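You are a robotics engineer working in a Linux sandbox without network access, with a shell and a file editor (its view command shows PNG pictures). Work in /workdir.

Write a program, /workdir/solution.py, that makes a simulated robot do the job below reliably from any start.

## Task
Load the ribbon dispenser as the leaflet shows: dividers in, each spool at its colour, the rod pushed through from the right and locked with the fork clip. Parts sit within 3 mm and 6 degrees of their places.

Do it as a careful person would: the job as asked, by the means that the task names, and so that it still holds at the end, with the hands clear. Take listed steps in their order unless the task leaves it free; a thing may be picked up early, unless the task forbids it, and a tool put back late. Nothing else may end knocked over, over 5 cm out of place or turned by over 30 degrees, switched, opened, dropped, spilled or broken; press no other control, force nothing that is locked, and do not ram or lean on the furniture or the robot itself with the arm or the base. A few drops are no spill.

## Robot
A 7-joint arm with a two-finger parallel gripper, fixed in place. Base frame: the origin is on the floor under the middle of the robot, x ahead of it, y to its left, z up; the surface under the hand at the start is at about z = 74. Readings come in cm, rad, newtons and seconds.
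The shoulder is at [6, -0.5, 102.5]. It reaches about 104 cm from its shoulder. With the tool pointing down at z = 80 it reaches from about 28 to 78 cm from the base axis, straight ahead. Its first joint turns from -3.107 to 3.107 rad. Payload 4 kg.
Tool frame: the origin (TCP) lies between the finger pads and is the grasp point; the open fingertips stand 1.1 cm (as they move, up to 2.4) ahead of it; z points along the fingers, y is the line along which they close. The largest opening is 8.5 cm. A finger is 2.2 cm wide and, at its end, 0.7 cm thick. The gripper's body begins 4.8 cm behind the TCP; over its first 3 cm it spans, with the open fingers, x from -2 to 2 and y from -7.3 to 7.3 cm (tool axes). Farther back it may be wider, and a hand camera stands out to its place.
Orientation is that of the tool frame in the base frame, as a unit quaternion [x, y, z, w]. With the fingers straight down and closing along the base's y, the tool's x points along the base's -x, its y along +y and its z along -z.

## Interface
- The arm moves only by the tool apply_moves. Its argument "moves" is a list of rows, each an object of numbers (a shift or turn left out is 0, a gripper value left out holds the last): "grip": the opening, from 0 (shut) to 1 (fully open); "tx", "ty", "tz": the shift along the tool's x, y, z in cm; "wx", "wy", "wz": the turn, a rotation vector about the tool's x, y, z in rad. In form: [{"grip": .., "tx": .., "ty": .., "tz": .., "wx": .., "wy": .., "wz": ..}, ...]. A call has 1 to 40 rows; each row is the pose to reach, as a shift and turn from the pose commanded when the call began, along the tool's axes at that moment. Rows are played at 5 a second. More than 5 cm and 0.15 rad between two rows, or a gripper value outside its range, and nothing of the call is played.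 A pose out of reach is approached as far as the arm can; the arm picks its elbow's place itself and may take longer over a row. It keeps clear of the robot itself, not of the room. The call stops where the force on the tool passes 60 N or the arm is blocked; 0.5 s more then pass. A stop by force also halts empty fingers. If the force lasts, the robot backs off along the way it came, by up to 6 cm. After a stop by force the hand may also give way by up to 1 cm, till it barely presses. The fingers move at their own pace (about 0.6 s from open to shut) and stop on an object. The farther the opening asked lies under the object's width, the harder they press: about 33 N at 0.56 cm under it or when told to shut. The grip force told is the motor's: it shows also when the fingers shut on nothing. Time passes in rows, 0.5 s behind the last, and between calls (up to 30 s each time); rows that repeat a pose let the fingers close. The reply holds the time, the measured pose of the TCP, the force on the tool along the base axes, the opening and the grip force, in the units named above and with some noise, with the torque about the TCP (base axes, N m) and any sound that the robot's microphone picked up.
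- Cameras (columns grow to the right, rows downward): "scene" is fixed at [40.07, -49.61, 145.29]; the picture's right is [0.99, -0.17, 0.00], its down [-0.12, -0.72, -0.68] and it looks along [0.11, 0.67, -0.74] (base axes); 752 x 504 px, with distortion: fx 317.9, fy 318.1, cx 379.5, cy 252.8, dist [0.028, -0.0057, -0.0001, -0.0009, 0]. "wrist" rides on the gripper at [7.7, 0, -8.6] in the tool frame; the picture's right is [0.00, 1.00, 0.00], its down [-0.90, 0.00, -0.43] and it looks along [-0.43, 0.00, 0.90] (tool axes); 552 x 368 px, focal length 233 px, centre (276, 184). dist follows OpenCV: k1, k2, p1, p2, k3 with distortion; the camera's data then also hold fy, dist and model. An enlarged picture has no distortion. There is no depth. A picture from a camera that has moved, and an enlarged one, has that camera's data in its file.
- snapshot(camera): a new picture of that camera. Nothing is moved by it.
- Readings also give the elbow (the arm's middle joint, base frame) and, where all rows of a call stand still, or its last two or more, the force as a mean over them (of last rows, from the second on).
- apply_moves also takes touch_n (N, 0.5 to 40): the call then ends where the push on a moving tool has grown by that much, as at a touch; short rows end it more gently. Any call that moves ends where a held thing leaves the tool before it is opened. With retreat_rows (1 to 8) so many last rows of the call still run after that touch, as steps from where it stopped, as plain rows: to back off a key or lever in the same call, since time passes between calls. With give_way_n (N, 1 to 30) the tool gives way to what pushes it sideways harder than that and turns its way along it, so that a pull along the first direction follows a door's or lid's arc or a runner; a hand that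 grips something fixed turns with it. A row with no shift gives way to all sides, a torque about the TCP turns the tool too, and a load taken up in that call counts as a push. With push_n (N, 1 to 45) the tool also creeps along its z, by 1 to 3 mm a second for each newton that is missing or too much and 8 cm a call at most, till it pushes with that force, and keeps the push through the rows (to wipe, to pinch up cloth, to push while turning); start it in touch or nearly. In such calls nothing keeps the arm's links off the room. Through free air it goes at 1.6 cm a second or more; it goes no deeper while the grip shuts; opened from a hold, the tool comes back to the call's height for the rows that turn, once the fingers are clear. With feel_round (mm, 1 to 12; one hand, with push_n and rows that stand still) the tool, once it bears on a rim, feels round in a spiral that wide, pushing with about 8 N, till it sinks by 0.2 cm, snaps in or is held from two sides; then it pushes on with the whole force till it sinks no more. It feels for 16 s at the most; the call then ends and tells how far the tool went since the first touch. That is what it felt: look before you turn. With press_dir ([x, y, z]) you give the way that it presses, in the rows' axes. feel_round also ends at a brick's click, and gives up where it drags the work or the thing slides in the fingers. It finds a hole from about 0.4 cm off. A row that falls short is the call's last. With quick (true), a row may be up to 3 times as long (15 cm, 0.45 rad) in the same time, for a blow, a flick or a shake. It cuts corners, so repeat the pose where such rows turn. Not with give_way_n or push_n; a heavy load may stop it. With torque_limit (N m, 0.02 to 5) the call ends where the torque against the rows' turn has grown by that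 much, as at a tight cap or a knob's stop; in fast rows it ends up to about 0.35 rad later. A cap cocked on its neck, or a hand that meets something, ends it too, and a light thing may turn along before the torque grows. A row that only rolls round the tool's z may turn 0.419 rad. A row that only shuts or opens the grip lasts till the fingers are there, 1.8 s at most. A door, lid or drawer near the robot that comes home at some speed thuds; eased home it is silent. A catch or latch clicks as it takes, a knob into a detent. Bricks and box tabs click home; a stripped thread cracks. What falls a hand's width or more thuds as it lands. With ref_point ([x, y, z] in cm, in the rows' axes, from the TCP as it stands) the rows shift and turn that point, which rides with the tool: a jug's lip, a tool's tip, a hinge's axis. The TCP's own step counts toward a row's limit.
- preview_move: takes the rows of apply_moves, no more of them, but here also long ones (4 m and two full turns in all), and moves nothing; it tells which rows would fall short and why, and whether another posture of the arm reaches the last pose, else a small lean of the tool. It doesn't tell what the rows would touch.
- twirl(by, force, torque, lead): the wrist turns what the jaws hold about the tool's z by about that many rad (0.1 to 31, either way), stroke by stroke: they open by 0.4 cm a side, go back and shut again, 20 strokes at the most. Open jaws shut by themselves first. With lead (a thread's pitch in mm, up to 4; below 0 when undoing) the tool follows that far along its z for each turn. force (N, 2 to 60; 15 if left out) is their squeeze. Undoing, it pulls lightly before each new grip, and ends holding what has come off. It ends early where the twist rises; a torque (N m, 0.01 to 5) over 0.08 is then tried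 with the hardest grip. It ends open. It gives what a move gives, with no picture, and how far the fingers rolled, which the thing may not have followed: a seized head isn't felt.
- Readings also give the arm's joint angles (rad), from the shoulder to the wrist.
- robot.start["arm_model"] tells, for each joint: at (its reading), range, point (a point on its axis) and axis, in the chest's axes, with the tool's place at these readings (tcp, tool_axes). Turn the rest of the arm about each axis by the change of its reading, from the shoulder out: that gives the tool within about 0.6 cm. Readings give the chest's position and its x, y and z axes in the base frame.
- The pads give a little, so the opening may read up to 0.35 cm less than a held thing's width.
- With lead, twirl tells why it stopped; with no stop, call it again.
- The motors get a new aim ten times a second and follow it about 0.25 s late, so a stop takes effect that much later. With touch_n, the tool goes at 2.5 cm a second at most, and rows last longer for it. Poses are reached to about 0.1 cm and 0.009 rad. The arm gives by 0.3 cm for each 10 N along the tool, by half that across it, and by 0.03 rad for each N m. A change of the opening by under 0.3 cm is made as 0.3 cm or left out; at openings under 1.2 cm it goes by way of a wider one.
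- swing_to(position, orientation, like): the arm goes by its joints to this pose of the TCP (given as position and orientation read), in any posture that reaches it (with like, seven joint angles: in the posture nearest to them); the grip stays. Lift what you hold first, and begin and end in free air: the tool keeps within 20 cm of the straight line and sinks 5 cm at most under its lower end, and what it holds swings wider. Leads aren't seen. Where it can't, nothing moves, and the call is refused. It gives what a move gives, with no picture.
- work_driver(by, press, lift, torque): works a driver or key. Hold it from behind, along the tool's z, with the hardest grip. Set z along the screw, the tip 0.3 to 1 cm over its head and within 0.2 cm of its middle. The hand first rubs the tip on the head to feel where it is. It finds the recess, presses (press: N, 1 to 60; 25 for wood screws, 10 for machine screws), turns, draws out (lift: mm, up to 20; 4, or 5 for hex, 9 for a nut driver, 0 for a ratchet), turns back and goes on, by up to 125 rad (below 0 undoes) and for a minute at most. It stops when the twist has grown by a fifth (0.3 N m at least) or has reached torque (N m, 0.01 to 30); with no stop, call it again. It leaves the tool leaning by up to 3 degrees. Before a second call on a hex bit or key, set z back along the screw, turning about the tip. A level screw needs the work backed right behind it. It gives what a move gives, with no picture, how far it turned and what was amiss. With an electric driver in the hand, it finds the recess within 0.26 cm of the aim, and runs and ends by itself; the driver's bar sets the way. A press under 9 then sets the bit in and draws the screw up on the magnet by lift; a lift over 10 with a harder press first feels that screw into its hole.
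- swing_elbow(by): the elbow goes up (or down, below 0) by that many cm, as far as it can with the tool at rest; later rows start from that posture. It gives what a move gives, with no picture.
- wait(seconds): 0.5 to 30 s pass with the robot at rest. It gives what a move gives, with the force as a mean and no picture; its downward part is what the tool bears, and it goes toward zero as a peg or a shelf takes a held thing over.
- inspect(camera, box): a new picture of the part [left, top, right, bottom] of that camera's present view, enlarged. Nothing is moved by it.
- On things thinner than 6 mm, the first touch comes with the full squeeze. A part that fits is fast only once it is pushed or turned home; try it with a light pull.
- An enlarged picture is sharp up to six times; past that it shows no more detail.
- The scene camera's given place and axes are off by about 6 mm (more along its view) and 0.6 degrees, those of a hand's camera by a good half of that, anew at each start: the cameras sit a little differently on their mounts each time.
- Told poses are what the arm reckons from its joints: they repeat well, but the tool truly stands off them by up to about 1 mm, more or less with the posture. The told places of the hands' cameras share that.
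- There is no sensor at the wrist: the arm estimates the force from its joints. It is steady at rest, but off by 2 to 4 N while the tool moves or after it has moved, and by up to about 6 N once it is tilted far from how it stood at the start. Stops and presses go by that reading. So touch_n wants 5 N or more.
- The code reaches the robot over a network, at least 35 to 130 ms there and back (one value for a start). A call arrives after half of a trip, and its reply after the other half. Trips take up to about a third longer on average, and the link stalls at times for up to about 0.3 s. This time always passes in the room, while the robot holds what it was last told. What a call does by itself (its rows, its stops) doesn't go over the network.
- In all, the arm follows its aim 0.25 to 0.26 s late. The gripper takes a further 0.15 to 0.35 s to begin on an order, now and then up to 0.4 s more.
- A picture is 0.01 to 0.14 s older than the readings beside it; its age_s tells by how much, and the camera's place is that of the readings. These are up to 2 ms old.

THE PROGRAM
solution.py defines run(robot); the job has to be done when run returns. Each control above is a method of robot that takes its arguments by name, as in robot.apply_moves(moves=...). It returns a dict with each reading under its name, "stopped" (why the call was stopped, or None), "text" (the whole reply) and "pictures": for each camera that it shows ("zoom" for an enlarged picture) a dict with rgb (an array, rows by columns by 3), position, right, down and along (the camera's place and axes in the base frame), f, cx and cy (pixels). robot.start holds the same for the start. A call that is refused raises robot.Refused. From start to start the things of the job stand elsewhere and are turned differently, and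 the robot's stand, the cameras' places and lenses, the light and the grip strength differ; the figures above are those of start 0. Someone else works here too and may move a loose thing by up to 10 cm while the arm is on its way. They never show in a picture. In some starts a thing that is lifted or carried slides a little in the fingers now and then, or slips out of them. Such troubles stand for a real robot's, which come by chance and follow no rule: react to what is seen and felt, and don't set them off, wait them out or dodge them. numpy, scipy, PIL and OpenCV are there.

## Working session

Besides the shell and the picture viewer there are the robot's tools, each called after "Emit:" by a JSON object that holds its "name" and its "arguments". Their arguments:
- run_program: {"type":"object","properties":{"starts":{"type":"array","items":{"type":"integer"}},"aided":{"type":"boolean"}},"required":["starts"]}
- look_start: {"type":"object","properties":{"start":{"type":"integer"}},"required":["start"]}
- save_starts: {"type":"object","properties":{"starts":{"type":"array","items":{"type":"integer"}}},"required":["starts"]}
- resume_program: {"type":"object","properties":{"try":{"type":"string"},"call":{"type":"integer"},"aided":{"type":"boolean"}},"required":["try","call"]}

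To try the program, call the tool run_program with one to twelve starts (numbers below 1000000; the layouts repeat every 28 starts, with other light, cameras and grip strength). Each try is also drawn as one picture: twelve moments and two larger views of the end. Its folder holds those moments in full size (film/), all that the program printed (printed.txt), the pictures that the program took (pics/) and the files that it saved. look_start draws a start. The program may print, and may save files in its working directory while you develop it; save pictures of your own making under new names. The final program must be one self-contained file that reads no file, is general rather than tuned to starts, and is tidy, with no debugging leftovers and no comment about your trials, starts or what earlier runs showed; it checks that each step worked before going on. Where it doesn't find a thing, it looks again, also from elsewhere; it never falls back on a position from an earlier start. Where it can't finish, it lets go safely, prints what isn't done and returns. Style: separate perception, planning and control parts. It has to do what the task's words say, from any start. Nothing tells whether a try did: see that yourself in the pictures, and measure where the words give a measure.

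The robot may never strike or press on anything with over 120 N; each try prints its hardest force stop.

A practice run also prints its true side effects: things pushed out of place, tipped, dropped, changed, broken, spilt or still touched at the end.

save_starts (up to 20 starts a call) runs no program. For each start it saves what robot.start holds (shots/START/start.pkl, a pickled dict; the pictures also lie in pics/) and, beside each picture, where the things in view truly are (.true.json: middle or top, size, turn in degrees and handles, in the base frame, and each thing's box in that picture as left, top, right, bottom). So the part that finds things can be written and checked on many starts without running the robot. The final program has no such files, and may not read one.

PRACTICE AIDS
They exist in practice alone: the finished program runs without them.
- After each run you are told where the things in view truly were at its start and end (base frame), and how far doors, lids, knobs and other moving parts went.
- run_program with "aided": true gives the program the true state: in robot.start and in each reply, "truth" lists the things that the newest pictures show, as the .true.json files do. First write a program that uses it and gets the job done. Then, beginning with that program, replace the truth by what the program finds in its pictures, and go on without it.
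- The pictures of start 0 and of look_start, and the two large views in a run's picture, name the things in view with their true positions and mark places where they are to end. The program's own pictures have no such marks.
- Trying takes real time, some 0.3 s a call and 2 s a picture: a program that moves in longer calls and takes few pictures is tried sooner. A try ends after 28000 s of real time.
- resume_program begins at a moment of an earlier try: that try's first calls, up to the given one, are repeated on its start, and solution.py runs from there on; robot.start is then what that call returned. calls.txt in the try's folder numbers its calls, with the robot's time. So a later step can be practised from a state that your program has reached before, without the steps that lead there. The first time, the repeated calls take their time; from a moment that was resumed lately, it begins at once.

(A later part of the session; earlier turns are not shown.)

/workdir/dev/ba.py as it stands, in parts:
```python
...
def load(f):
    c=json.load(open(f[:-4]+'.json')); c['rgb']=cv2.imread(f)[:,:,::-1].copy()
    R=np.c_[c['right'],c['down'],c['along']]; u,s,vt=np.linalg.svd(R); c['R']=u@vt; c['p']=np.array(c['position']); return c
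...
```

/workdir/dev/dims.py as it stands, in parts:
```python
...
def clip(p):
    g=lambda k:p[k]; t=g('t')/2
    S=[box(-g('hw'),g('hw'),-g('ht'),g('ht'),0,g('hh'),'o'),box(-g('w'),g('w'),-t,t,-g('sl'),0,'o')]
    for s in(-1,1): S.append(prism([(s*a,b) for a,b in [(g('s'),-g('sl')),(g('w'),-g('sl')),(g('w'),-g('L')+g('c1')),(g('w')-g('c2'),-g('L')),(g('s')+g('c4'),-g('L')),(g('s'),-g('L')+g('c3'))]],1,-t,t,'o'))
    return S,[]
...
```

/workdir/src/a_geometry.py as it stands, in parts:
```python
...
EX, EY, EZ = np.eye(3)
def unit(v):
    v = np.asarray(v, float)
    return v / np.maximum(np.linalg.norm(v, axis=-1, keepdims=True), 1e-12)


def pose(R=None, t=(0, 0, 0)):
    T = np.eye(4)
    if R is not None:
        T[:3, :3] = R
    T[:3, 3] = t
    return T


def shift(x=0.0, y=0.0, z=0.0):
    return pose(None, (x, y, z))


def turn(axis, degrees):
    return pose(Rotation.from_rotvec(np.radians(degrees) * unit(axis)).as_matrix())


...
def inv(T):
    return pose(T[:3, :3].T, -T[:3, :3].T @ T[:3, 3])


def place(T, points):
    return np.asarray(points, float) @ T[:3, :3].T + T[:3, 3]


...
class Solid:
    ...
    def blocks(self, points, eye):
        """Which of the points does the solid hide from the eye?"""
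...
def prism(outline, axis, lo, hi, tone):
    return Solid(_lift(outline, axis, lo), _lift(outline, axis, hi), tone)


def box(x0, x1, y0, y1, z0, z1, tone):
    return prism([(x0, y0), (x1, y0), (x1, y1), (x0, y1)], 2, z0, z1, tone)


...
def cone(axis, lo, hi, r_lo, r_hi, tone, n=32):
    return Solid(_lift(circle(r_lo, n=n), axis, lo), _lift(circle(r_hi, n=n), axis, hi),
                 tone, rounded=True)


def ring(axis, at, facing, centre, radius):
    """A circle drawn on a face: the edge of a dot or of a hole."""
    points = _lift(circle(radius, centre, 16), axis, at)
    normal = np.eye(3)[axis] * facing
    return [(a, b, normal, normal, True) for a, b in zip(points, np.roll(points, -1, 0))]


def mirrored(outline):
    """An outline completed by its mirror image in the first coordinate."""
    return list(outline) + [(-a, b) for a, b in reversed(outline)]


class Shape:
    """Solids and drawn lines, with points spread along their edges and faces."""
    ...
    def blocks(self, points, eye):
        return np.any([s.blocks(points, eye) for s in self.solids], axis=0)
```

View /workdir/pics/a.png

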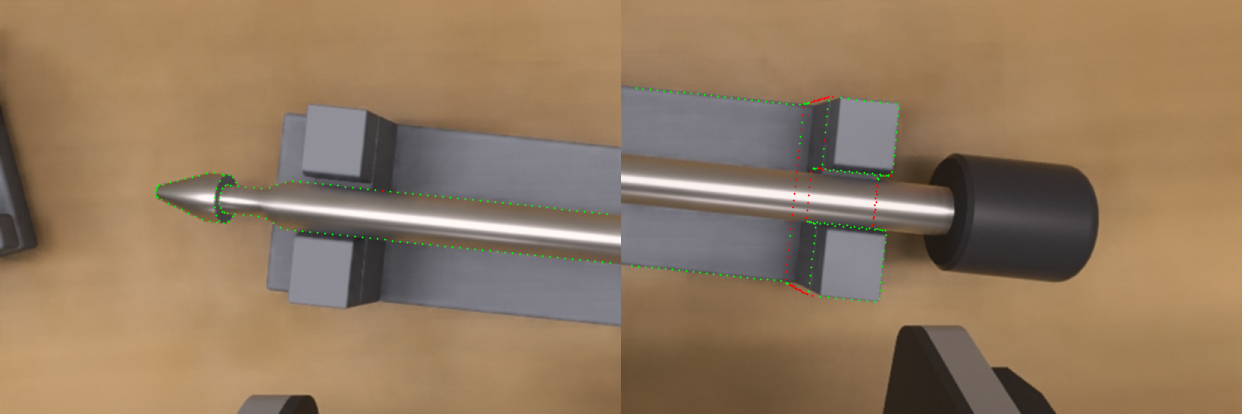

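```bash
cd /workdir
cat > src/b_shapes.py <<'EOF'


# --------------------------------------------------------------------------
# The things of the job and the hand, as shapes
#
# Every shape has z up and y along the rod's line. The dispenser's origin is
# on the table under its middle dot, and its y points from the end that takes
# the rod (the leaflet's right) to the end with the guide for the clip.
# --------------------------------------------------------------------------

TABLE_Z = 74.0
COLOURS = ("red", "yellow", "green", "blue", "pink")
PITCH = 2.825
FLOOR_Z, HOLE_Z, WALL_TOP, GUIDE_TOP, SIDE_TOP = 1.45, 4.0, 5.8, 4.0, 2.94
WALL_IN, WALL_OUT, GUIDE_IN = 6.865, 7.645, 8.2
BAY_Y = [PITCH * k for k in (2, 1, 0, -1, -2)]
SLOT_Y = [PITCH * k for k in (1.5, 0.5, -0.5, -1.5)]
RACK_Y = [4.5 * k for k in (-2, -1, 0, 1, 2)]
REST_FLOOR, ROD_REST_Z = 0.57, 2.45
DIVIDER_TOP = 5.32
SPOOL_RADIUS, SPOOL_HALF = 2.465, 1.11
KNOB_RADIUS, KNOB_LENGTH, ROD_LENGTH = 1.18, 2.5, 17.5
CLIP_HEAD, CLIP_BLADE = 1.6, 4.68


def dispenser_shape():
    wall = mirrored([(3.38, FLOOR_Z), (3.38, SIDE_TOP), (1.39, WALL_TOP)])
    block = mirrored([(1.17, FLOOR_Z), (1.17, 2.64), (1.1, SIDE_TOP)])
    solids = [box(-4.49, 4.49, -9.8, 10.3, 0.3, 0.89, "grey"),
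              box(-3.38, 3.38, -WALL_OUT, 8.92, 0.89, FLOOR_Z, "white")]
    lines = []
    for s in (-1, 1):
        solids += [prism(wall, 1, s * WALL_IN, s * WALL_OUT, "white"),
                   box(s * 2.985, s * 3.38, -WALL_IN, WALL_IN, FLOOR_Z, SIDE_TOP, "white"),
                   box(s * 0.875, s * 2.085, GUIDE_IN, 8.59, FLOOR_Z, GUIDE_TOP, "white"),
                   box(s * 1.55, s * 2.085, WALL_OUT, GUIDE_IN, FLOOR_Z, GUIDE_TOP - 0.1, "white")]
        solids += [prism([(y + a, b) for a, b in block], 0, s * 2.59, s * 2.985, "white")
                   for y in BAY_Y]
        lines += ring(1, s * WALL_OUT, s, (0, HOLE_Z), 0.58)
        lines += ring(1, s * WALL_IN, -s, (0, HOLE_Z), 0.58)
    for y in BAY_Y:
        lines += ring(2, FLOOR_Z + 0.02, 1, (0, y), 0.74)
        lines += ring(2, 0.91, 1, (-3.965, y), 0.47)
        lines += ring(0, -3.4, -1, (y, 2.165), 0.57)
    return Shape(solids, lines, step=0.3)


def divider_shape():
    foot = mirrored([(2.68, 0), (2.9, 0.25), (2.9, 1.44), (1.18, 3.32)])
    solids = [prism(foot, 1, -0.185, 0.185, "black"),
              box(-1.18, 1.18, -0.185, 0.185, 3.32, DIVIDER_TOP, "black")]
    lines = [e for s in (-1, 1) for e in ring(1, s * 0.185, s, (0, 2.52), 0.67)]
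    return Shape(solids, lines, step=0.12)


def spool_shape(colour):
    solids = [cone(1, -0.935, 0.935, 2.355, 2.355, colour)]
    lines = []
    for s in (-1, 1):
        solids.append(cone(1, s * 0.935, s * SPOOL_HALF, SPOOL_RADIUS, SPOOL_RADIUS, "mixed"))
        for radius in (0.635, 1.1, 1.885):
            lines += ring(1, s * SPOOL_HALF, s, (0, 0), radius)
    return Shape(solids, lines, step=0.25)


def rod_shape():
    knob = [(-KNOB_LENGTH, 1.03), (-2.35, KNOB_RADIUS), (-0.15, KNOB_RADIUS), (0, 1.03)]
    shaft = [(0, 0.5), (14.87, 0.5), (15.34, 0.285), (16.12, 0.285)]
    point = [(16.12, 0.5), (16.44, 0.5), (ROD_LENGTH, 0.13)]
    return Shape([cone(1, a, b, ra, rb, tone, n=20)
                  for profile, tone in ((knob, "black"), (shaft, "mixed"), (point, "mixed"))
                  for (a, ra), (b, rb) in zip(profile, profile[1:])], step=0.18)


def clip_shape():
    prong = [(0.365, -1.83), (1.47, -1.83), (1.47, -4.4), (1.28, -CLIP_BLADE),
             (0.645, -CLIP_BLADE), (0.365, -4.2)]
    solids = [box(-1.47, 1.47, -0.58, 0.58, 0, CLIP_HEAD, "orange"),
              box(-1.47, 1.47, -0.21, 0.21, -1.83, 0, "orange")]
    solids += [prism([(s * a, b) for a, b in prong], 1, -0.21, 0.21, "orange") for s in (-1, 1)]
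    return Shape(solids, step=0.15)


def rack_shape():
    ends = [-11.17] + [y + s * 0.31 for y in RACK_Y for s in (-1, 1)] + [11.17]
    return Shape([box(-3.57, 3.57, -11.17, 11.17, 0, REST_FLOOR, "grey")]
                 + [box(-2.48, 2.48, a, b, REST_FLOOR, 1.72, "grey")
                    for a, b in zip(ends[::2], ends[1::2])], step=0.4)


def spool_rest_shape():
    return Shape([box(-2.58, 2.58, -13.5, 13.5, 0, REST_FLOOR, "grey")]
                 + [box(s * 1.84, s * 2.58, -13.5, 13.5, REST_FLOOR, 1.18, "grey")
                    for s in (-1, 1)], step=0.4)


def rod_rest_shape():
    solids = [box(-1.97, 1.97, -7.47, 7.47, 0, REST_FLOOR, "grey")]
    for s in (-1, 1):
        solids.append(box(-0.55, 0.55, s * 5.75, s * 7.1, REST_FLOOR, ROD_REST_Z - 0.5, "grey"))
        solids += [box(t * 0.55, t * 1.97, s * 5.75, s * 7.1, REST_FLOOR, 2.78, "grey")
                   for t in (-1, 1)]
    return Shape(solids, step=0.4)


def finger_reach(width):
    """How far the fingertips stand ahead of the TCP at this opening."""
    return float(np.sqrt(5.75 ** 2 - (width / 2 - 0.57) ** 2)) - 3.33


def link(a, b, half_thickness, half_width):
    along = unit(np.subtract(b, a)) * half_thickness
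    across = np.array([-along[1], along[0]])
    a, b = a - along, b + along
    return prism([a + across, b + across, b - across, a - across], 0, -half_width, half_width, "hand")


def finger_solids(width):
    tip, h = finger_reach(width), width / 2
    solids = []
    for s in (-1, 1):
        pad = mirrored([(0.8, tip), (1.09, tip - 0.3), (1.09, tip - 3.75)])
        back = [(s * (h + a), tip - b) for a, b in ((0.65, 0.6), (1.2, 1.0), (1.4, 3.75), (0.65, 3.75))]
        knuckle, elbow = (s * (h + 0.75), tip - 4.45), (s * (h + 2.55), tip - 5.0)
        solids += [prism(pad, 1, s * h, s * (h + 0.65), "hand"), prism(back, 0, -0.8, 0.8, "hand"),
                   link((s * 1.32, -7.75), knuckle, 0.6, 1.95), link(knuckle, elbow, 0.65, 1.35),
                   link(elbow, (s * (5.6 + h / 7), -6.3 - h / 2), 0.7, 1.35)]
    return solids + [box(-2.6, 2.6, -3.8, 3.8, -10, -6.4, "hand")]


@lru_cache(maxsize=None)
def _hand_shapes(width):
    body = [cone(2, -13, -8.2, 4.2, 3.8, "hand", n=12), cone(2, -31, -13, 4.8, 4.7, "hand", n=12),
            box(3.0, 9.7, -1.8, 1.8, -12.2, -8.2, "hand"), box(-7.3, -3.0, -1.8, 1.8, -13, -8, "hand"),
            box(3.0, 7.5, -4.7, 4.7, -16.5, -13.5, "hand")]
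    return Shape(finger_solids(width), step=0.3), Shape(body, step=1.0)


def fingers_shape(width):
    return _hand_shapes(round(min(max(width, 0.0), 8.5), 1))[0]


def hand_body_shape():
    return _hand_shapes(8.5)[1]


def pads_shape(width):
    """The edges of the two pads that the hand's camera sees sharply."""
    tip, h = finger_reach(width), width / 2 - 0.025 - 0.006 * (width - 5)
    corner = tip - 0.24
    lines = []
    for s in (-1, 1):
        ends = [((-1.08, s * h, tip - 0.8), (-1.08, s * h, tip - 3.2)),
                ((1.08, s * h, tip - 0.8), (1.08, s * h, tip - 3.2)),
                ((-0.5, s * h, tip + 0.09), (0.5, s * h, tip + 0.09)),
                ((1.08, s * (h + 0.15), corner), (1.08, s * (h + 0.55), corner)),
                ((1.08, s * (h + 0.645), corner - 0.3), (1.08, s * (h + 0.645), corner - 0.8))]
        lines += [(np.array(a), np.array(b), EX, EX, True) for a, b in ends]
    return Shape([box(-1, 1, -1, 1, -31, -30, "hand")], lines, step=0.08)


DISPENSER, DIVIDER, ROD, CLIP = dispenser_shape(), divider_shape(), rod_shape(), clip_shape()
RACK, SPOOL_REST, ROD_REST = rack_shape(), spool_rest_shape(), rod_rest_shape()
SPOOLS = {colour: spool_shape(colour) for colour in COLOURS}
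EOF
cat > src/0_head.py <<'EOF'
from functools import lru_cache

import cv2
import numpy as np
from scipy import ndimage
from scipy.spatial.transform import Rotation


EOF
cat > dev/t5.py <<'EOF'
import time;t=time.time()
exec(''.join(open('src/'+f).read() for f in('0_head.py','a_geometry.py','b_shapes.py')))
print(time.time()-t,[(len(s.point),len(s.skin)) for s in(DISPENSER,DIVIDER,ROD,CLIP,RACK,SPOOLS['red'],fingers_shape(3),hand_body_shape())])
import pickle,json
np.set_printoptions(precision=2,suppress=True,linewidth=190)
rows={}
for s in range(28):
    d=pickle.load(open(f'shots/{s}/start.pkl','rb')); c=d['pictures']['wrist']; im=c['rgb'].astype(float)
    R=np.c_[c['right'],c['down'],c['along']]; th=json.load(open(f'shots/{s}/pics/000_wrist.true.json'))['things']
    Tt=pose(Rotation.from_quat(d['orientation']).as_matrix(),d['position'])
    def col(X,N=None):
        X=np.atleast_2d(X); v=(X-c['position'])@R; uv=np.c_[c['cx']+c['f']*v[:,0]/v[:,2],c['cy']+c['f']*v[:,1]/v[:,2]].astype(int)
        ok=(uv>=0).all(1)&(uv<[552,368]).all(1)&~fingers_shape(8.5).blocks(place(inv(Tt),X),np.array([7.7,0,-8.6]))
        if N is not None: ok&=(unit(c['position']-X)*N).sum(1)>0.5
        return np.median(im[uv[ok,1],uv[ok,0]],0) if ok.sum()>=min(len(X),8) else None
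    g=np.mgrid[35:80:1,-30:40:1].reshape(2,-1).T; wood=col(np.c_[g,74+0*g[:,0]]); rows.setdefault('wood',[]).append((s,wood,wood))
    for t in th:
        n=t['name']; C=np.array(t['centre']); k=None
        if 'ribbon spool' in n:
            S=SPOOLS[n.split()[0]]; T=shift(*C)@turn(EZ,t['yaw']); m=(S.skin_tone!='mixed')&(abs(S.skin[:,1])<.5)&(S.skin[:,2]>1); k=col(place(T,S.skin[m]),S.skin_normal[m]@T[:3,:3].T); n=n.split()[0]
        elif 'clip' in n: k=col(C+np.c_[np.random.uniform(-.5,.5,(20,2)),np.zeros(20)]+[0,0,.3]); n='orange'
        elif n=='spindle rod': k=col(C-8.8*(turn(EZ,t['yaw'])[:3,1])+np.random.uniform(-.4,.4,(20,3))); n='knob'
        elif n=='rod rest': k=col(place(shift(*C)@turn(EZ,t['yaw']+90),np.c_[np.random.choice([-1.4,1.4],30),np.random.uniform(-4,4,30),np.zeros(30)-.8])); n='grey'
        elif 'dispenser' in n: k=col(place(shift(*C[:2],75.5)@turn(EZ,t['yaw']+90),np.c_[np.random.choice([1.3,1.8],30),np.random.uniform(-4,4,30),np.zeros(30)])); n='white'
        if k is not None: rows.setdefault(n,[]).append((s,k,wood))
for n,r in rows.items():
    a=np.array([x[1] for x in r]); w=np.array([x[2] for x in r]); b=a/w*[190,150,95]
    for nm,z in(('raw',a),('nrm',b)):
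        h=cv2.cvtColor(z[None].astype(np.float32)/255,cv2.COLOR_RGB2HSV)[0]; h[:,0]=(h[:,0]+60)%360-60
        print(n,len(r),nm,'H',np.percentile(h[:,0],[0,10,50,90,100]).round(),'S',np.percentile(h[:,1],[0,10,50,90,100]),'V',np.percentile(h[:,2],[0,10,50,90,100]))
EOF
python3 dev/t5.py
```

```text
0.47960638999938965 [(1846, 1787), (422, 310), (2380, 495), (450, 299), (812, 715), (864, 300), (1018, 1236), (458, 254)]
wood 28 raw H [31. 32. 35. 38. 40.] S [0.35 0.39 0.45 0.48 0.48] V [0.57 0.59 0.63 0.83 0.97]
wood 28 nrm H [35. 35. 35. 35. 35.] S [0.5 0.5 0.5 0.5 0.5] V [0.75 0.75 0.75 0.75 0.75]
white 24 raw H [ 20.  28.  39. 135. 237.] S [0.   0.01 0.08 0.14 0.17] V [0.72 0.73 0.82 0.91 1.  ]
white 24 nrm H [29. 36. 38. 41. 46.] S [0.15 0.15 0.17 0.19 0.22] V [0.66 0.81 0.94 0.99 1.03]
red 28 raw H [-7. -1. -0.  1. 17.] S [0.54 0.65 0.73 0.77 0.78] V [0.34 0.6  0.69 0.83 0.95]
red 28 nrm H [-0.  0.  1.  3. 19.] S [0.6  0.7  0.75 0.78 0.8 ] V [0.28 0.74 0.78 0.84 0.98]
yellow 27 raw H [42. 46. 48. 53. 60.] S [0.48 0.57 0.81 0.88 0.91] V [0.66 0.73 0.82 0.99 1.  ]
yellow 27 nrm H [42. 44. 46. 50. 58.] S [0.5  0.61 0.82 0.89 0.91] V [0.75 0.81 0.95 1.   1.02]
green 27 raw H [ 91. 124. 128. 132. 135.] S [0.41 0.53 0.6  0.64 0.67] V [0.44 0.48 0.59 0.67 0.91]
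green 27 nrm H [ 89. 120. 123. 124. 127.] S [0.43 0.52 0.58 0.64 0.64] V [0.52 0.56 0.62 0.67 0.72]
blue 28 raw H [218. 222. 223. 226. 250.] S [0.25 0.6  0.7  0.73 0.78] V [0.54 0.58 0.66 0.8  0.97]
blue 28 nrm H [215. 220. 222. 225. 253.] S [0.23 0.52 0.66 0.7  0.73] V [0.57 0.61 0.66 0.72 0.74]
pink 28 raw H [-50. -28. -21. -15. -10.] S [0.12 0.32 0.39 0.43 0.45] V [0.71 0.77 0.85 0.99 1.  ]
pink 28 nrm H [-16. -14. -11.  -7.   3.] S [0.19 0.34 0.42 0.45 0.46] V [0.77 0.84 0.98 1.02 1.15]
orange 23 raw H [23. 24. 26. 29. 32.] S [0.67 0.71 0.81 0.86 0.86] V [0.73 0.77 0.86 0.97 1.  ]
orange 23 nrm H [23. 24. 25. 29. 31.] S [0.73 0.76 0.83 0.87 0.87] V [0.66 0.84 0.98 1.03 1.07]
knob 21 raw H [-60.   5.  27. 223. 255.] S [0.01 0.04 0.06 0.12 0.15] V [0.2  0.23 0.3  0.39 0.45]
knob 21 nrm H [27. 28. 33. 39. 44.] S [0.07 0.11 0.14 0.17 0.22] V [0.22 0.26 0.31 0.42 0.54]
grey 21 raw H [-60. -30. 210. 228. 245.] S [0.   0.01 0.05 0.15 0.19] V [0.42 0.44 0.53 0.77 0.89]
grey 21 nrm H [ 22.  26.  44.  73. 139.] S [0.   0.02 0.06 0.14 0.15] V [0.45 0.51 0.57 0.64 0.94]
```

```bash
cd /workdir && ls && ls src dev runs && cat src/0_head.py src/a_geometry.py
```

```text
all.txt
dev
mont.py
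pics
runs
shots
solution.py
src
start0
dev:
P1.npy
ba.py
ba2.py
dims.py
dims2.py
dims3.py
dims4.py
dims5.py
dims6.py
e2.py
e3.py
e4.py
explib.py
hand.py
kin.py
meas.py
t1.py
t2.py
t3.py
t4.py
t5.py

runs:
003_start1
004_start1
005_start1
006_start1
007_start0
007_start1
007_start12

src:
0_head.py
a_geometry.py
b_shapes.py
from functools import lru_cache

import cv2
import numpy as np
from scipy import ndimage
from scipy.spatial.transform import Rotation


# --------------------------------------------------------------------------
# Geometry: poses are 4 x 4 matrices, lengths are in cm
# --------------------------------------------------------------------------

EX, EY, EZ = np.eye(3)


def unit(v):
    v = np.asarray(v, float)
    return v / np.maximum(np.linalg.norm(v, axis=-1, keepdims=True), 1e-12)


def pose(R=None, t=(0, 0, 0)):
    T = np.eye(4)
    if R is not None:
        T[:3, :3] = R
    T[:3, 3] = t
    return T


def shift(x=0.0, y=0.0, z=0.0):
    return pose(None, (x, y, z))


def turn(axis, degrees):
    return pose(Rotation.from_rotvec(np.radians(degrees) * unit(axis)).as_matrix())


def nudge(v):
    """The pose of a shift (first three numbers) and a rotation vector."""
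    return pose(Rotation.from_rotvec(v[3:]).as_matrix(), v[:3])


def difference(T):
    """The inverse of nudge."""
    return np.r_[T[:3, 3], Rotation.from_matrix(T[:3, :3]).as_rotvec()]


def inv(T):
    return pose(T[:3, :3].T, -T[:3, :3].T @ T[:3, 3])


def place(T, points):
    return np.asarray(points, float) @ T[:3, :3].T + T[:3, 3]


def moved(T, by):
    """The pose shifted along the base axes."""
    return pose(T[:3, :3], T[:3, 3] + by)


def angle_between(a, b):
    return float(np.degrees(np.arccos(np.clip(unit(a) @ unit(b), -1, 1))))


def heading(v):
    return float(np.degrees(np.arctan2(v[1], v[0])))


class Solid:
    """A convex solid spanned by two rings of corners, painted in one tone."""

    def __init__(self, lower, upper, tone, rounded=False):
        lower, upper = np.asarray(lower, float), np.asarray(upper, float)
        self.tone = tone
        self.corners = np.vstack([lower, upper])
        self.middle = self.corners.mean(0)
        self.radius = np.linalg.norm(self.corners - self.middle, axis=1).max()
        n = len(lower)
        nxt, prv = np.roll(np.arange(n), -1), np.roll(np.arange(n), 1)
        cap = unit(np.cross(lower[1] - lower[0], lower[2] - lower[1]))
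        sides = unit(np.cross(lower[nxt] - lower, upper - lower))
        normals = np.vstack([sides, cap, cap])
        anchors = np.vstack([lower, lower[0], upper[0]])
        normals *= np.sign(np.sum(normals * (anchors - self.middle), 1))[:, None]
        self.normals, self.offsets = normals, np.sum(normals * anchors, 1)
        self.edges = []
        for i in range(n):
            self.edges += [(lower[i], lower[nxt[i]], normals[i], normals[n], True),
                           (upper[i], upper[nxt[i]], normals[i], normals[n + 1], True),
                           (lower[i], upper[i], normals[i], normals[prv[i]], not rounded)]
        self.faces = [np.array([lower[i], lower[nxt[i]], upper[nxt[i]], upper[i]])
                      for i in range(n)] + [lower, upper]

    def depth(self, points):
        """How far the points lie outside (below 0: inside)."""
        return (points @ self.normals.T - self.offsets).max(1)

    def blocks(self, points, eye):
        """Which of the points does the solid hide from the eye?"""
        hidden = np.zeros(len(points), bool)
        ray = eye - points
        near = np.linalg.norm(np.cross(unit(ray), self.middle - points), axis=1) < self.radius
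        if near.any():
            gap = self.offsets - points[near] @ self.normals.T
            rate = ray[near] @ self.normals.T
            t = gap / np.where(np.abs(rate) < 1e-9, 1e-9, rate)
            enter = np.where(rate < -1e-9, t, 0.0).max(1)
            leave = np.where(rate >= -1e-9, t, 1.0).min(1)
            hidden[near] = enter < leave
        return hidden


def _lift(outline, axis, at):
    return np.insert(np.asarray(outline, float), axis, at, axis=1)


def prism(outline, axis, lo, hi, tone):
    return Solid(_lift(outline, axis, lo), _lift(outline, axis, hi), tone)


def box(x0, x1, y0, y1, z0, z1, tone):
    return prism([(x0, y0), (x1, y0), (x1, y1), (x0, y1)], 2, z0, z1, tone)


def circle(radius, centre=(0, 0), n=32):
    a = 2 * np.pi * (np.arange(n) + 0.5) / n
    return np.asarray(centre) + radius * np.c_[np.cos(a), np.sin(a)]


def cone(axis, lo, hi, r_lo, r_hi, tone, n=32):
    return Solid(_lift(circle(r_lo, n=n), axis, lo), _lift(circle(r_hi, n=n), axis, hi),
                 tone, rounded=True)


def ring(axis, at, facing, centre, radius):
    """A circle drawn on a face: the edge of a dot or of a hole."""
    points = _lift(circle(radius, centre, 16), axis, at)
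    normal = np.eye(3)[axis] * facing
    return [(a, b, normal, normal, True) for a, b in zip(points, np.roll(points, -1, 0))]


def mirrored(outline):
    """An outline completed by its mirror image in the first coordinate."""
    return list(outline) + [(-a, b) for a, b in reversed(outline)]


class Shape:
    """Solids and drawn lines, with points spread along their edges and faces."""

    def __init__(self, solids, lines=(), step=0.25):
        self.solids = solids
        self.corners = np.vstack([s.corners for s in solids])
        self._sample_edges(lines, step)
        self._sample_faces(max(2 * step, 0.4))

    def _sample_edges(self, lines, step):
        rows = []
        groups = [(s.edges, s.tone) for s in self.solids] + [(lines, "line")]
        for edges, tone in groups:
            for a, b, n1, n2, sharp in edges:
                length = np.linalg.norm(b - a)
                count = int(round(length / step)) or int(length > 0.3 * step)
                rows += [(a + (b - a) * (k + 0.5) / count, (b - a) / length, n1, n2, sharp, tone)
                         for k in range(count)]
        point, along, n1, n2, sharp, tone = (np.array(c) for c in zip(*rows))
        plus, minus = unit(n1 + n2), unit(n1 - n2)
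        outer, left, right = (self.depth(point + 0.02 * d) < 0 for d in (plus, minus, -minus))
        drawn = tone == "line"
        convex = ~outer & ~left & ~right
        concave = sharp & outer & (left != right)
        keep = convex | concave | drawn
        away = np.where(concave[:, None], np.where(left[:, None], -minus, minus), plus)
        self.point, self.along, self.n1, self.n2 = point[keep], along[keep], n1[keep], n2[keep]
        self.sharp, self.tone, self.away = sharp[keep], tone[keep], away[keep]
        self.convex = (convex & ~drawn)[keep]

    def _sample_faces(self, step):
        rng = np.random.default_rng(0)
        points, normals, tones = [], [], []
        for solid in self.solids:
            for face, normal in zip(solid.faces, solid.normals):
                for b, c in zip(face[1:-1], face[2:]):
                    area = np.linalg.norm(np.cross(b - face[0], c - face[0])) / 2
                    weights = rng.dirichlet([1, 1, 1], int(area / step ** 2 + rng.random()))
                    points += list(weights @ np.array([face[0], b, c]))
                    normals += [normal] * len(weights)
                    tones += [solid.tone] * len(weights)
        points, normals = np.array(points), np.array(normals)
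        keep = self.depth(points + 0.02 * normals) > 0
        self.skin, self.skin_normal, self.skin_tone = points[keep], normals[keep], np.array(tones)[keep]

    def depth(self, points):
        return np.min([s.depth(points) for s in self.solids], axis=0)

    def blocks(self, points, eye):
        return np.any([s.blocks(points, eye) for s in self.solids], axis=0)
```

```bash
cd /workdir && cat src/b_shapes.py && cat dev/kin.py dev/explib.py
```

```text
# --------------------------------------------------------------------------
# The things of the job and the hand, as shapes
#
# Every shape has z up and y along the rod's line. The dispenser's origin is
# on the table under its middle dot, and its y points from the end that takes
# the rod (the leaflet's right) to the end with the guide for the clip.
# --------------------------------------------------------------------------

TABLE_Z = 74.0
COLOURS = ("red", "yellow", "green", "blue", "pink")
PITCH = 2.825
FLOOR_Z, HOLE_Z, WALL_TOP, GUIDE_TOP, SIDE_TOP = 1.45, 4.0, 5.8, 4.0, 2.94
WALL_IN, WALL_OUT, GUIDE_IN = 6.865, 7.645, 8.2
BAY_Y = [PITCH * k for k in (2, 1, 0, -1, -2)]
SLOT_Y = [PITCH * k for k in (1.5, 0.5, -0.5, -1.5)]
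RACK_Y = [4.5 * k for k in (-2, -1, 0, 1, 2)]
REST_FLOOR, ROD_REST_Z = 0.57, 2.45
DIVIDER_TOP = 5.32
SPOOL_RADIUS, SPOOL_HALF = 2.465, 1.11
KNOB_RADIUS, KNOB_LENGTH, ROD_LENGTH = 1.18, 2.5, 17.5
CLIP_HEAD, CLIP_BLADE = 1.6, 4.68


def dispenser_shape():
    wall = mirrored([(3.38, FLOOR_Z), (3.38, SIDE_TOP), (1.39, WALL_TOP)])
    block = mirrored([(1.17, FLOOR_Z), (1.17, 2.64), (1.1, SIDE_TOP)])
    solids = [box(-4.49, 4.49, -9.8, 10.3, 0.3, 0.89, "grey"),
              box(-3.38, 3.38, -WALL_OUT, 8.92, 0.89, FLOOR_Z, "white")]
    lines = []
    for s in (-1, 1):
        solids += [prism(wall, 1, s * WALL_IN, s * WALL_OUT, "white"),
                   box(s * 2.985, s * 3.38, -WALL_IN, WALL_IN, FLOOR_Z, SIDE_TOP, "white"),
                   box(s * 0.875, s * 2.085, GUIDE_IN, 8.59, FLOOR_Z, GUIDE_TOP, "white"),
                   box(s * 1.55, s * 2.085, WALL_OUT, GUIDE_IN, FLOOR_Z, GUIDE_TOP - 0.1, "white")]
        solids += [prism([(y + a, b) for a, b in block], 0, s * 2.59, s * 2.985, "white")
                   for y in BAY_Y]
        lines += ring(1, s * WALL_OUT, s, (0, HOLE_Z), 0.58)
        lines += ring(1, s * WALL_IN, -s, (0, HOLE_Z), 0.58)
    for y in BAY_Y:
        lines += ring(2, FLOOR_Z + 0.02, 1, (0, y), 0.74)
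        lines += ring(2, 0.91, 1, (-3.965, y), 0.47)
        lines += ring(0, -3.4, -1, (y, 2.165), 0.57)
    return Shape(solids, lines, step=0.3)


def divider_shape():
    foot = mirrored([(2.68, 0), (2.9, 0.25), (2.9, 1.44), (1.18, 3.32)])
    solids = [prism(foot, 1, -0.185, 0.185, "black"),
              box(-1.18, 1.18, -0.185, 0.185, 3.32, DIVIDER_TOP, "black")]
    lines = [e for s in (-1, 1) for e in ring(1, s * 0.185, s, (0, 2.52), 0.67)]
    return Shape(solids, lines, step=0.12)


def spool_shape(colour):
    solids = [cone(1, -0.935, 0.935, 2.355, 2.355, colour)]
    lines = []
    for s in (-1, 1):
        solids.append(cone(1, s * 0.935, s * SPOOL_HALF, SPOOL_RADIUS, SPOOL_RADIUS, "mixed"))
        for radius in (0.635, 1.1, 1.885):
            lines += ring(1, s * SPOOL_HALF, s, (0, 0), radius)
    return Shape(solids, lines, step=0.25)


def rod_shape():
    knob = [(-KNOB_LENGTH, 1.03), (-2.35, KNOB_RADIUS), (-0.15, KNOB_RADIUS), (0, 1.03)]
    shaft = [(0, 0.5), (14.87, 0.5), (15.34, 0.285), (16.12, 0.285)]
    point = [(16.12, 0.5), (16.44, 0.5), (ROD_LENGTH, 0.13)]
    return Shape([cone(1, a, b, ra, rb, tone, n=20)
                  for profile, tone in ((knob, "black"), (shaft, "mixed"), (point, "mixed"))
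                  for (a, ra), (b, rb) in zip(profile, profile[1:])], step=0.18)


def clip_shape():
    prong = [(0.365, -1.83), (1.47, -1.83), (1.47, -4.4), (1.28, -CLIP_BLADE),
             (0.645, -CLIP_BLADE), (0.365, -4.2)]
    solids = [box(-1.47, 1.47, -0.58, 0.58, 0, CLIP_HEAD, "orange"),
              box(-1.47, 1.47, -0.21, 0.21, -1.83, 0, "orange")]
    solids += [prism([(s * a, b) for a, b in prong], 1, -0.21, 0.21, "orange") for s in (-1, 1)]
    return Shape(solids, step=0.15)


def rack_shape():
    ends = [-11.17] + [y + s * 0.31 for y in RACK_Y for s in (-1, 1)] + [11.17]
    return Shape([box(-3.57, 3.57, -11.17, 11.17, 0, REST_FLOOR, "grey")]
                 + [box(-2.48, 2.48, a, b, REST_FLOOR, 1.72, "grey")
                    for a, b in zip(ends[::2], ends[1::2])], step=0.4)


def spool_rest_shape():
    return Shape([box(-2.58, 2.58, -13.5, 13.5, 0, REST_FLOOR, "grey")]
                 + [box(s * 1.84, s * 2.58, -13.5, 13.5, REST_FLOOR, 1.18, "grey")
                    for s in (-1, 1)], step=0.4)


def rod_rest_shape():
    solids = [box(-1.97, 1.97, -7.47, 7.47, 0, REST_FLOOR, "grey")]
    for s in (-1, 1):
        solids.append(box(-0.55, 0.55, s * 5.75, s * 7.1, REST_FLOOR, ROD_REST_Z - 0.5, "grey"))
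        solids += [box(t * 0.55, t * 1.97, s * 5.75, s * 7.1, REST_FLOOR, 2.78, "grey")
                   for t in (-1, 1)]
    return Shape(solids, step=0.4)


def finger_reach(width):
    """How far the fingertips stand ahead of the TCP at this opening."""
    return float(np.sqrt(5.75 ** 2 - (width / 2 - 0.57) ** 2)) - 3.33


def link(a, b, half_thickness, half_width):
    along = unit(np.subtract(b, a)) * half_thickness
    across = np.array([-along[1], along[0]])
    a, b = a - along, b + along
    return prism([a + across, b + across, b - across, a - across], 0, -half_width, half_width, "hand")


def finger_solids(width):
    tip, h = finger_reach(width), width / 2
    solids = []
    for s in (-1, 1):
        pad = mirrored([(0.8, tip), (1.09, tip - 0.3), (1.09, tip - 3.75)])
        back = [(s * (h + a), tip - b) for a, b in ((0.65, 0.6), (1.2, 1.0), (1.4, 3.75), (0.65, 3.75))]
        knuckle, elbow = (s * (h + 0.75), tip - 4.45), (s * (h + 2.55), tip - 5.0)
        solids += [prism(pad, 1, s * h, s * (h + 0.65), "hand"), prism(back, 0, -0.8, 0.8, "hand"),
                   link((s * 1.32, -7.75), knuckle, 0.6, 1.95), link(knuckle, elbow, 0.65, 1.35),
                   link(elbow, (s * (5.6 + h / 7), -6.3 - h / 2), 0.7, 1.35)]
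    return solids + [box(-2.6, 2.6, -3.8, 3.8, -10, -6.4, "hand")]


@lru_cache(maxsize=None)
def _hand_shapes(width):
    body = [cone(2, -13, -8.2, 4.2, 3.8, "hand", n=12), cone(2, -31, -13, 4.8, 4.7, "hand", n=12),
            box(3.0, 9.7, -1.8, 1.8, -12.2, -8.2, "hand"), box(-7.3, -3.0, -1.8, 1.8, -13, -8, "hand"),
            box(3.0, 7.5, -4.7, 4.7, -16.5, -13.5, "hand")]
    return Shape(finger_solids(width), step=0.3), Shape(body, step=1.0)


def fingers_shape(width):
    return _hand_shapes(round(min(max(width, 0.0), 8.5), 1))[0]


def hand_body_shape():
    return _hand_shapes(8.5)[1]


def pads_shape(width):
    """The edges of the two pads that the hand's camera sees sharply."""
    tip, h = finger_reach(width), width / 2 - 0.025 - 0.006 * (width - 5)
    corner = tip - 0.24
    lines = []
    for s in (-1, 1):
        ends = [((-1.08, s * h, tip - 0.8), (-1.08, s * h, tip - 3.2)),
                ((1.08, s * h, tip - 0.8), (1.08, s * h, tip - 3.2)),
                ((-0.5, s * h, tip + 0.09), (0.5, s * h, tip + 0.09)),
                ((1.08, s * (h + 0.15), corner), (1.08, s * (h + 0.55), corner)),
                ((1.08, s * (h + 0.645), corner - 0.3), (1.08, s * (h + 0.645), corner - 0.8))]
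        lines += [(np.array(a), np.array(b), EX, EX, True) for a, b in ends]
    return Shape([box(-1, 1, -1, 1, -31, -30, "hand")], lines, step=0.08)


DISPENSER, DIVIDER, ROD, CLIP = dispenser_shape(), divider_shape(), rod_shape(), clip_shape()
RACK, SPOOL_REST, ROD_REST = rack_shape(), spool_rest_shape(), rod_rest_shape()
SPOOLS = {colour: spool_shape(colour) for colour in COLOURS}
import numpy as np
from scipy.spatial.transform import Rotation as Rot

def rotv(v): return Rot.from_rotvec(v).as_matrix()
def Rz(d): return rotv([0,0,np.radians(d)])
def Ry(d): return rotv([0,np.radians(d),0])
def Rx(d): return rotv([np.radians(d),0,0])
DOWN=np.array([[-1,0,0],[0,1,0],[0,0,-1.]])
CAM_P=np.array([7.7,0,-8.6]); CAM_R=np.array([[0,1,0],[-0.9023,0,-0.4311],[-0.4311,0,0.9023]]).T

class Kin:
    def __init__(s,start):
        m=start['arm_model']; s.at=np.array(m['at']); s.lim=np.array(m['range'])
        s.c=np.array(start['chest position'])
        s.pt=np.array(m['point'])+s.c; s.ax=np.array(m['axis']); s.ax/=np.linalg.norm(s.ax,axis=1)[:,None]
        s.tcp=np.array(m['tcp'])+s.c; s.R0=np.array(m['tool_axes']).T
    def fk(s,q):
        R=np.eye(3); t=np.zeros(3); P=[];A=[]
        for i in range(7):
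            P.append(R@s.pt[i]+t); A.append(R@s.ax[i])
            Ri=rotv(s.ax[i]*(q[i]-s.at[i]))
            t=R@(s.pt[i]-Ri@s.pt[i])+t; R=R@Ri
        return R@s.tcp+t,R@s.R0,np.array(P),np.array(A)
    def ik(s,p,R,q0,margin=0.1,it=100):
        q=np.array(q0,float)
        for _ in range(it):
            pp,RR,P,A=s.fk(q)
            e=np.r_[(p-pp)/30,Rot.from_matrix(R@RR.T).as_rotvec()]
            if np.linalg.norm(e)<1e-3: return q
            J=np.vstack([np.cross(A,pp-P).T/30,A.T])
            free=np.ones(7)
            for _ in range(3):
                Jf=J*free
                dq=Jf.T@np.linalg.solve(Jf@Jf.T+1e-3*np.eye(6),e)
                bad=((q+dq*0.1>s.lim[:,1]-margin)&(dq>0))|((q+dq*0.1<s.lim[:,0]+margin)&(dq<0))
                if not bad.any(): break
                free[bad]=0
            dq*=min(1,0.4/np.abs(dq).max())
            q=np.clip(q+dq,s.lim[:,0]+margin,s.lim[:,1]-margin)
        return None

def cam_pose(cam,target,down):
    cam=np.array(cam,float); z=np.array(target,float)-cam; z/=np.linalg.norm(z)
    x=np.cross(down,z); x/=np.linalg.norm(x); y=np.cross(z,x)
    R=np.c_[x,y,z]@CAM_R.T
    return cam-R@CAM_P,R
import cv2
class Arm:
    def __init__(s,robot):
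        s.r=robot; s.o=robot.start; s.p=np.array(robot.start['position']); s.R=Rot.from_quat(robot.start['orientation']).as_matrix()
        s.K=Kin(robot.start) if 'arm_model' in robot.start else None
    def go(s,p,R=None,step=4,grip=None,quiet=False,hold=1,**kw):
        p=np.array(p,float); R=s.R if R is None else R
        d=s.R.T@(p-s.p); w=Rot.from_matrix(s.R.T@R).as_rotvec()
        n=int(max(np.linalg.norm(d)/step,np.linalg.norm(w)/0.14))+1
        rows=[dict(tx=d[0]*k/n,ty=d[1]*k/n,tz=d[2]*k/n,wx=w[0]*k/n,wy=w[1]*k/n,wz=w[2]*k/n) for k in range(1,n+1)]
        if grip is not None:
            for r in rows: r['grip']=grip
        o=s.r.apply_moves(moves=rows+[rows[-1]]*hold,**kw); s.p=p; s.R=R; s.o=o
        if o['stopped'] or 'reach' in o['text']:
            s.p=np.array(o['position']); s.R=Rot.from_quat(o['orientation']).as_matrix()
        if not quiet: s.show(o,p)
        return o
    def show(s,o,p=None):
        extra=[l for l in o['text'].split('\n') if l.split(':')[0] not in ('time','position','orientation','force','moment','width','gripper_force','joint angles','elbow','chest position','chest axes',"joints allow a turn about the tool's z of")]
        print(o['time'],'cmd',None if p is None else np.round(p,2),'at',o['position'],'F',o['force'],'M',o['moment'],'w',o['width'],o['gripper_force'],'q',np.round(o['joint angles'],2),o['stopped'],extra)
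    def swing(s,p,R,like=None):
        if like is None:
            best=None
            rng=np.random.default_rng(0)
            for k in range(12):
                q0=np.array([np.arctan2(p[1],p[0]-6),0.7,0,1.3,0,1.0,rng.uniform(-2.5,2.5)])+(k>3)*rng.normal(0,0.6,7)
                q=s.K.ik(np.array(p,float),R,q0,0.2)
                if q is not None:
                    c=abs(q[2])+0.3*abs(q[4])+0.2*abs(q[6])
                    if best is None or c<best[0]: best=(c,q)
            if best is None: print('no ik'); return None
            like=best[1]
        try: o=s.r.swing_to(position=[float(v) for v in p],orientation=[float(v) for v in Rot.from_matrix(R).as_quat()],like=[float(v) for v in like])
        except s.r.Refused as e: print('refused',e); return None
        s.p=np.array(p,float); s.R=R; s.o=o; s.show(o,p); return o
    def zoom(s,target,k,cam='wrist'):
        c=s.p+s.R@CAM_P; v=(s.R@CAM_R).T@(np.array(target)-c)
        u=276+233.2*v[0]/v[2]; w=184+233.2*v[1]/v[2]; a=276/k;b=184/k
        u=np.clip(u,a,552-a); w=np.clip(w,b,368-b)
        return s.r.inspect(camera='wrist',box=[float(u-a),float(w-b),float(u+a),float(w+b)])
def truth(o):
    T={}
    for t in o['truth']: T.setdefault(t['name'],[]).append(t)
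    return T
```

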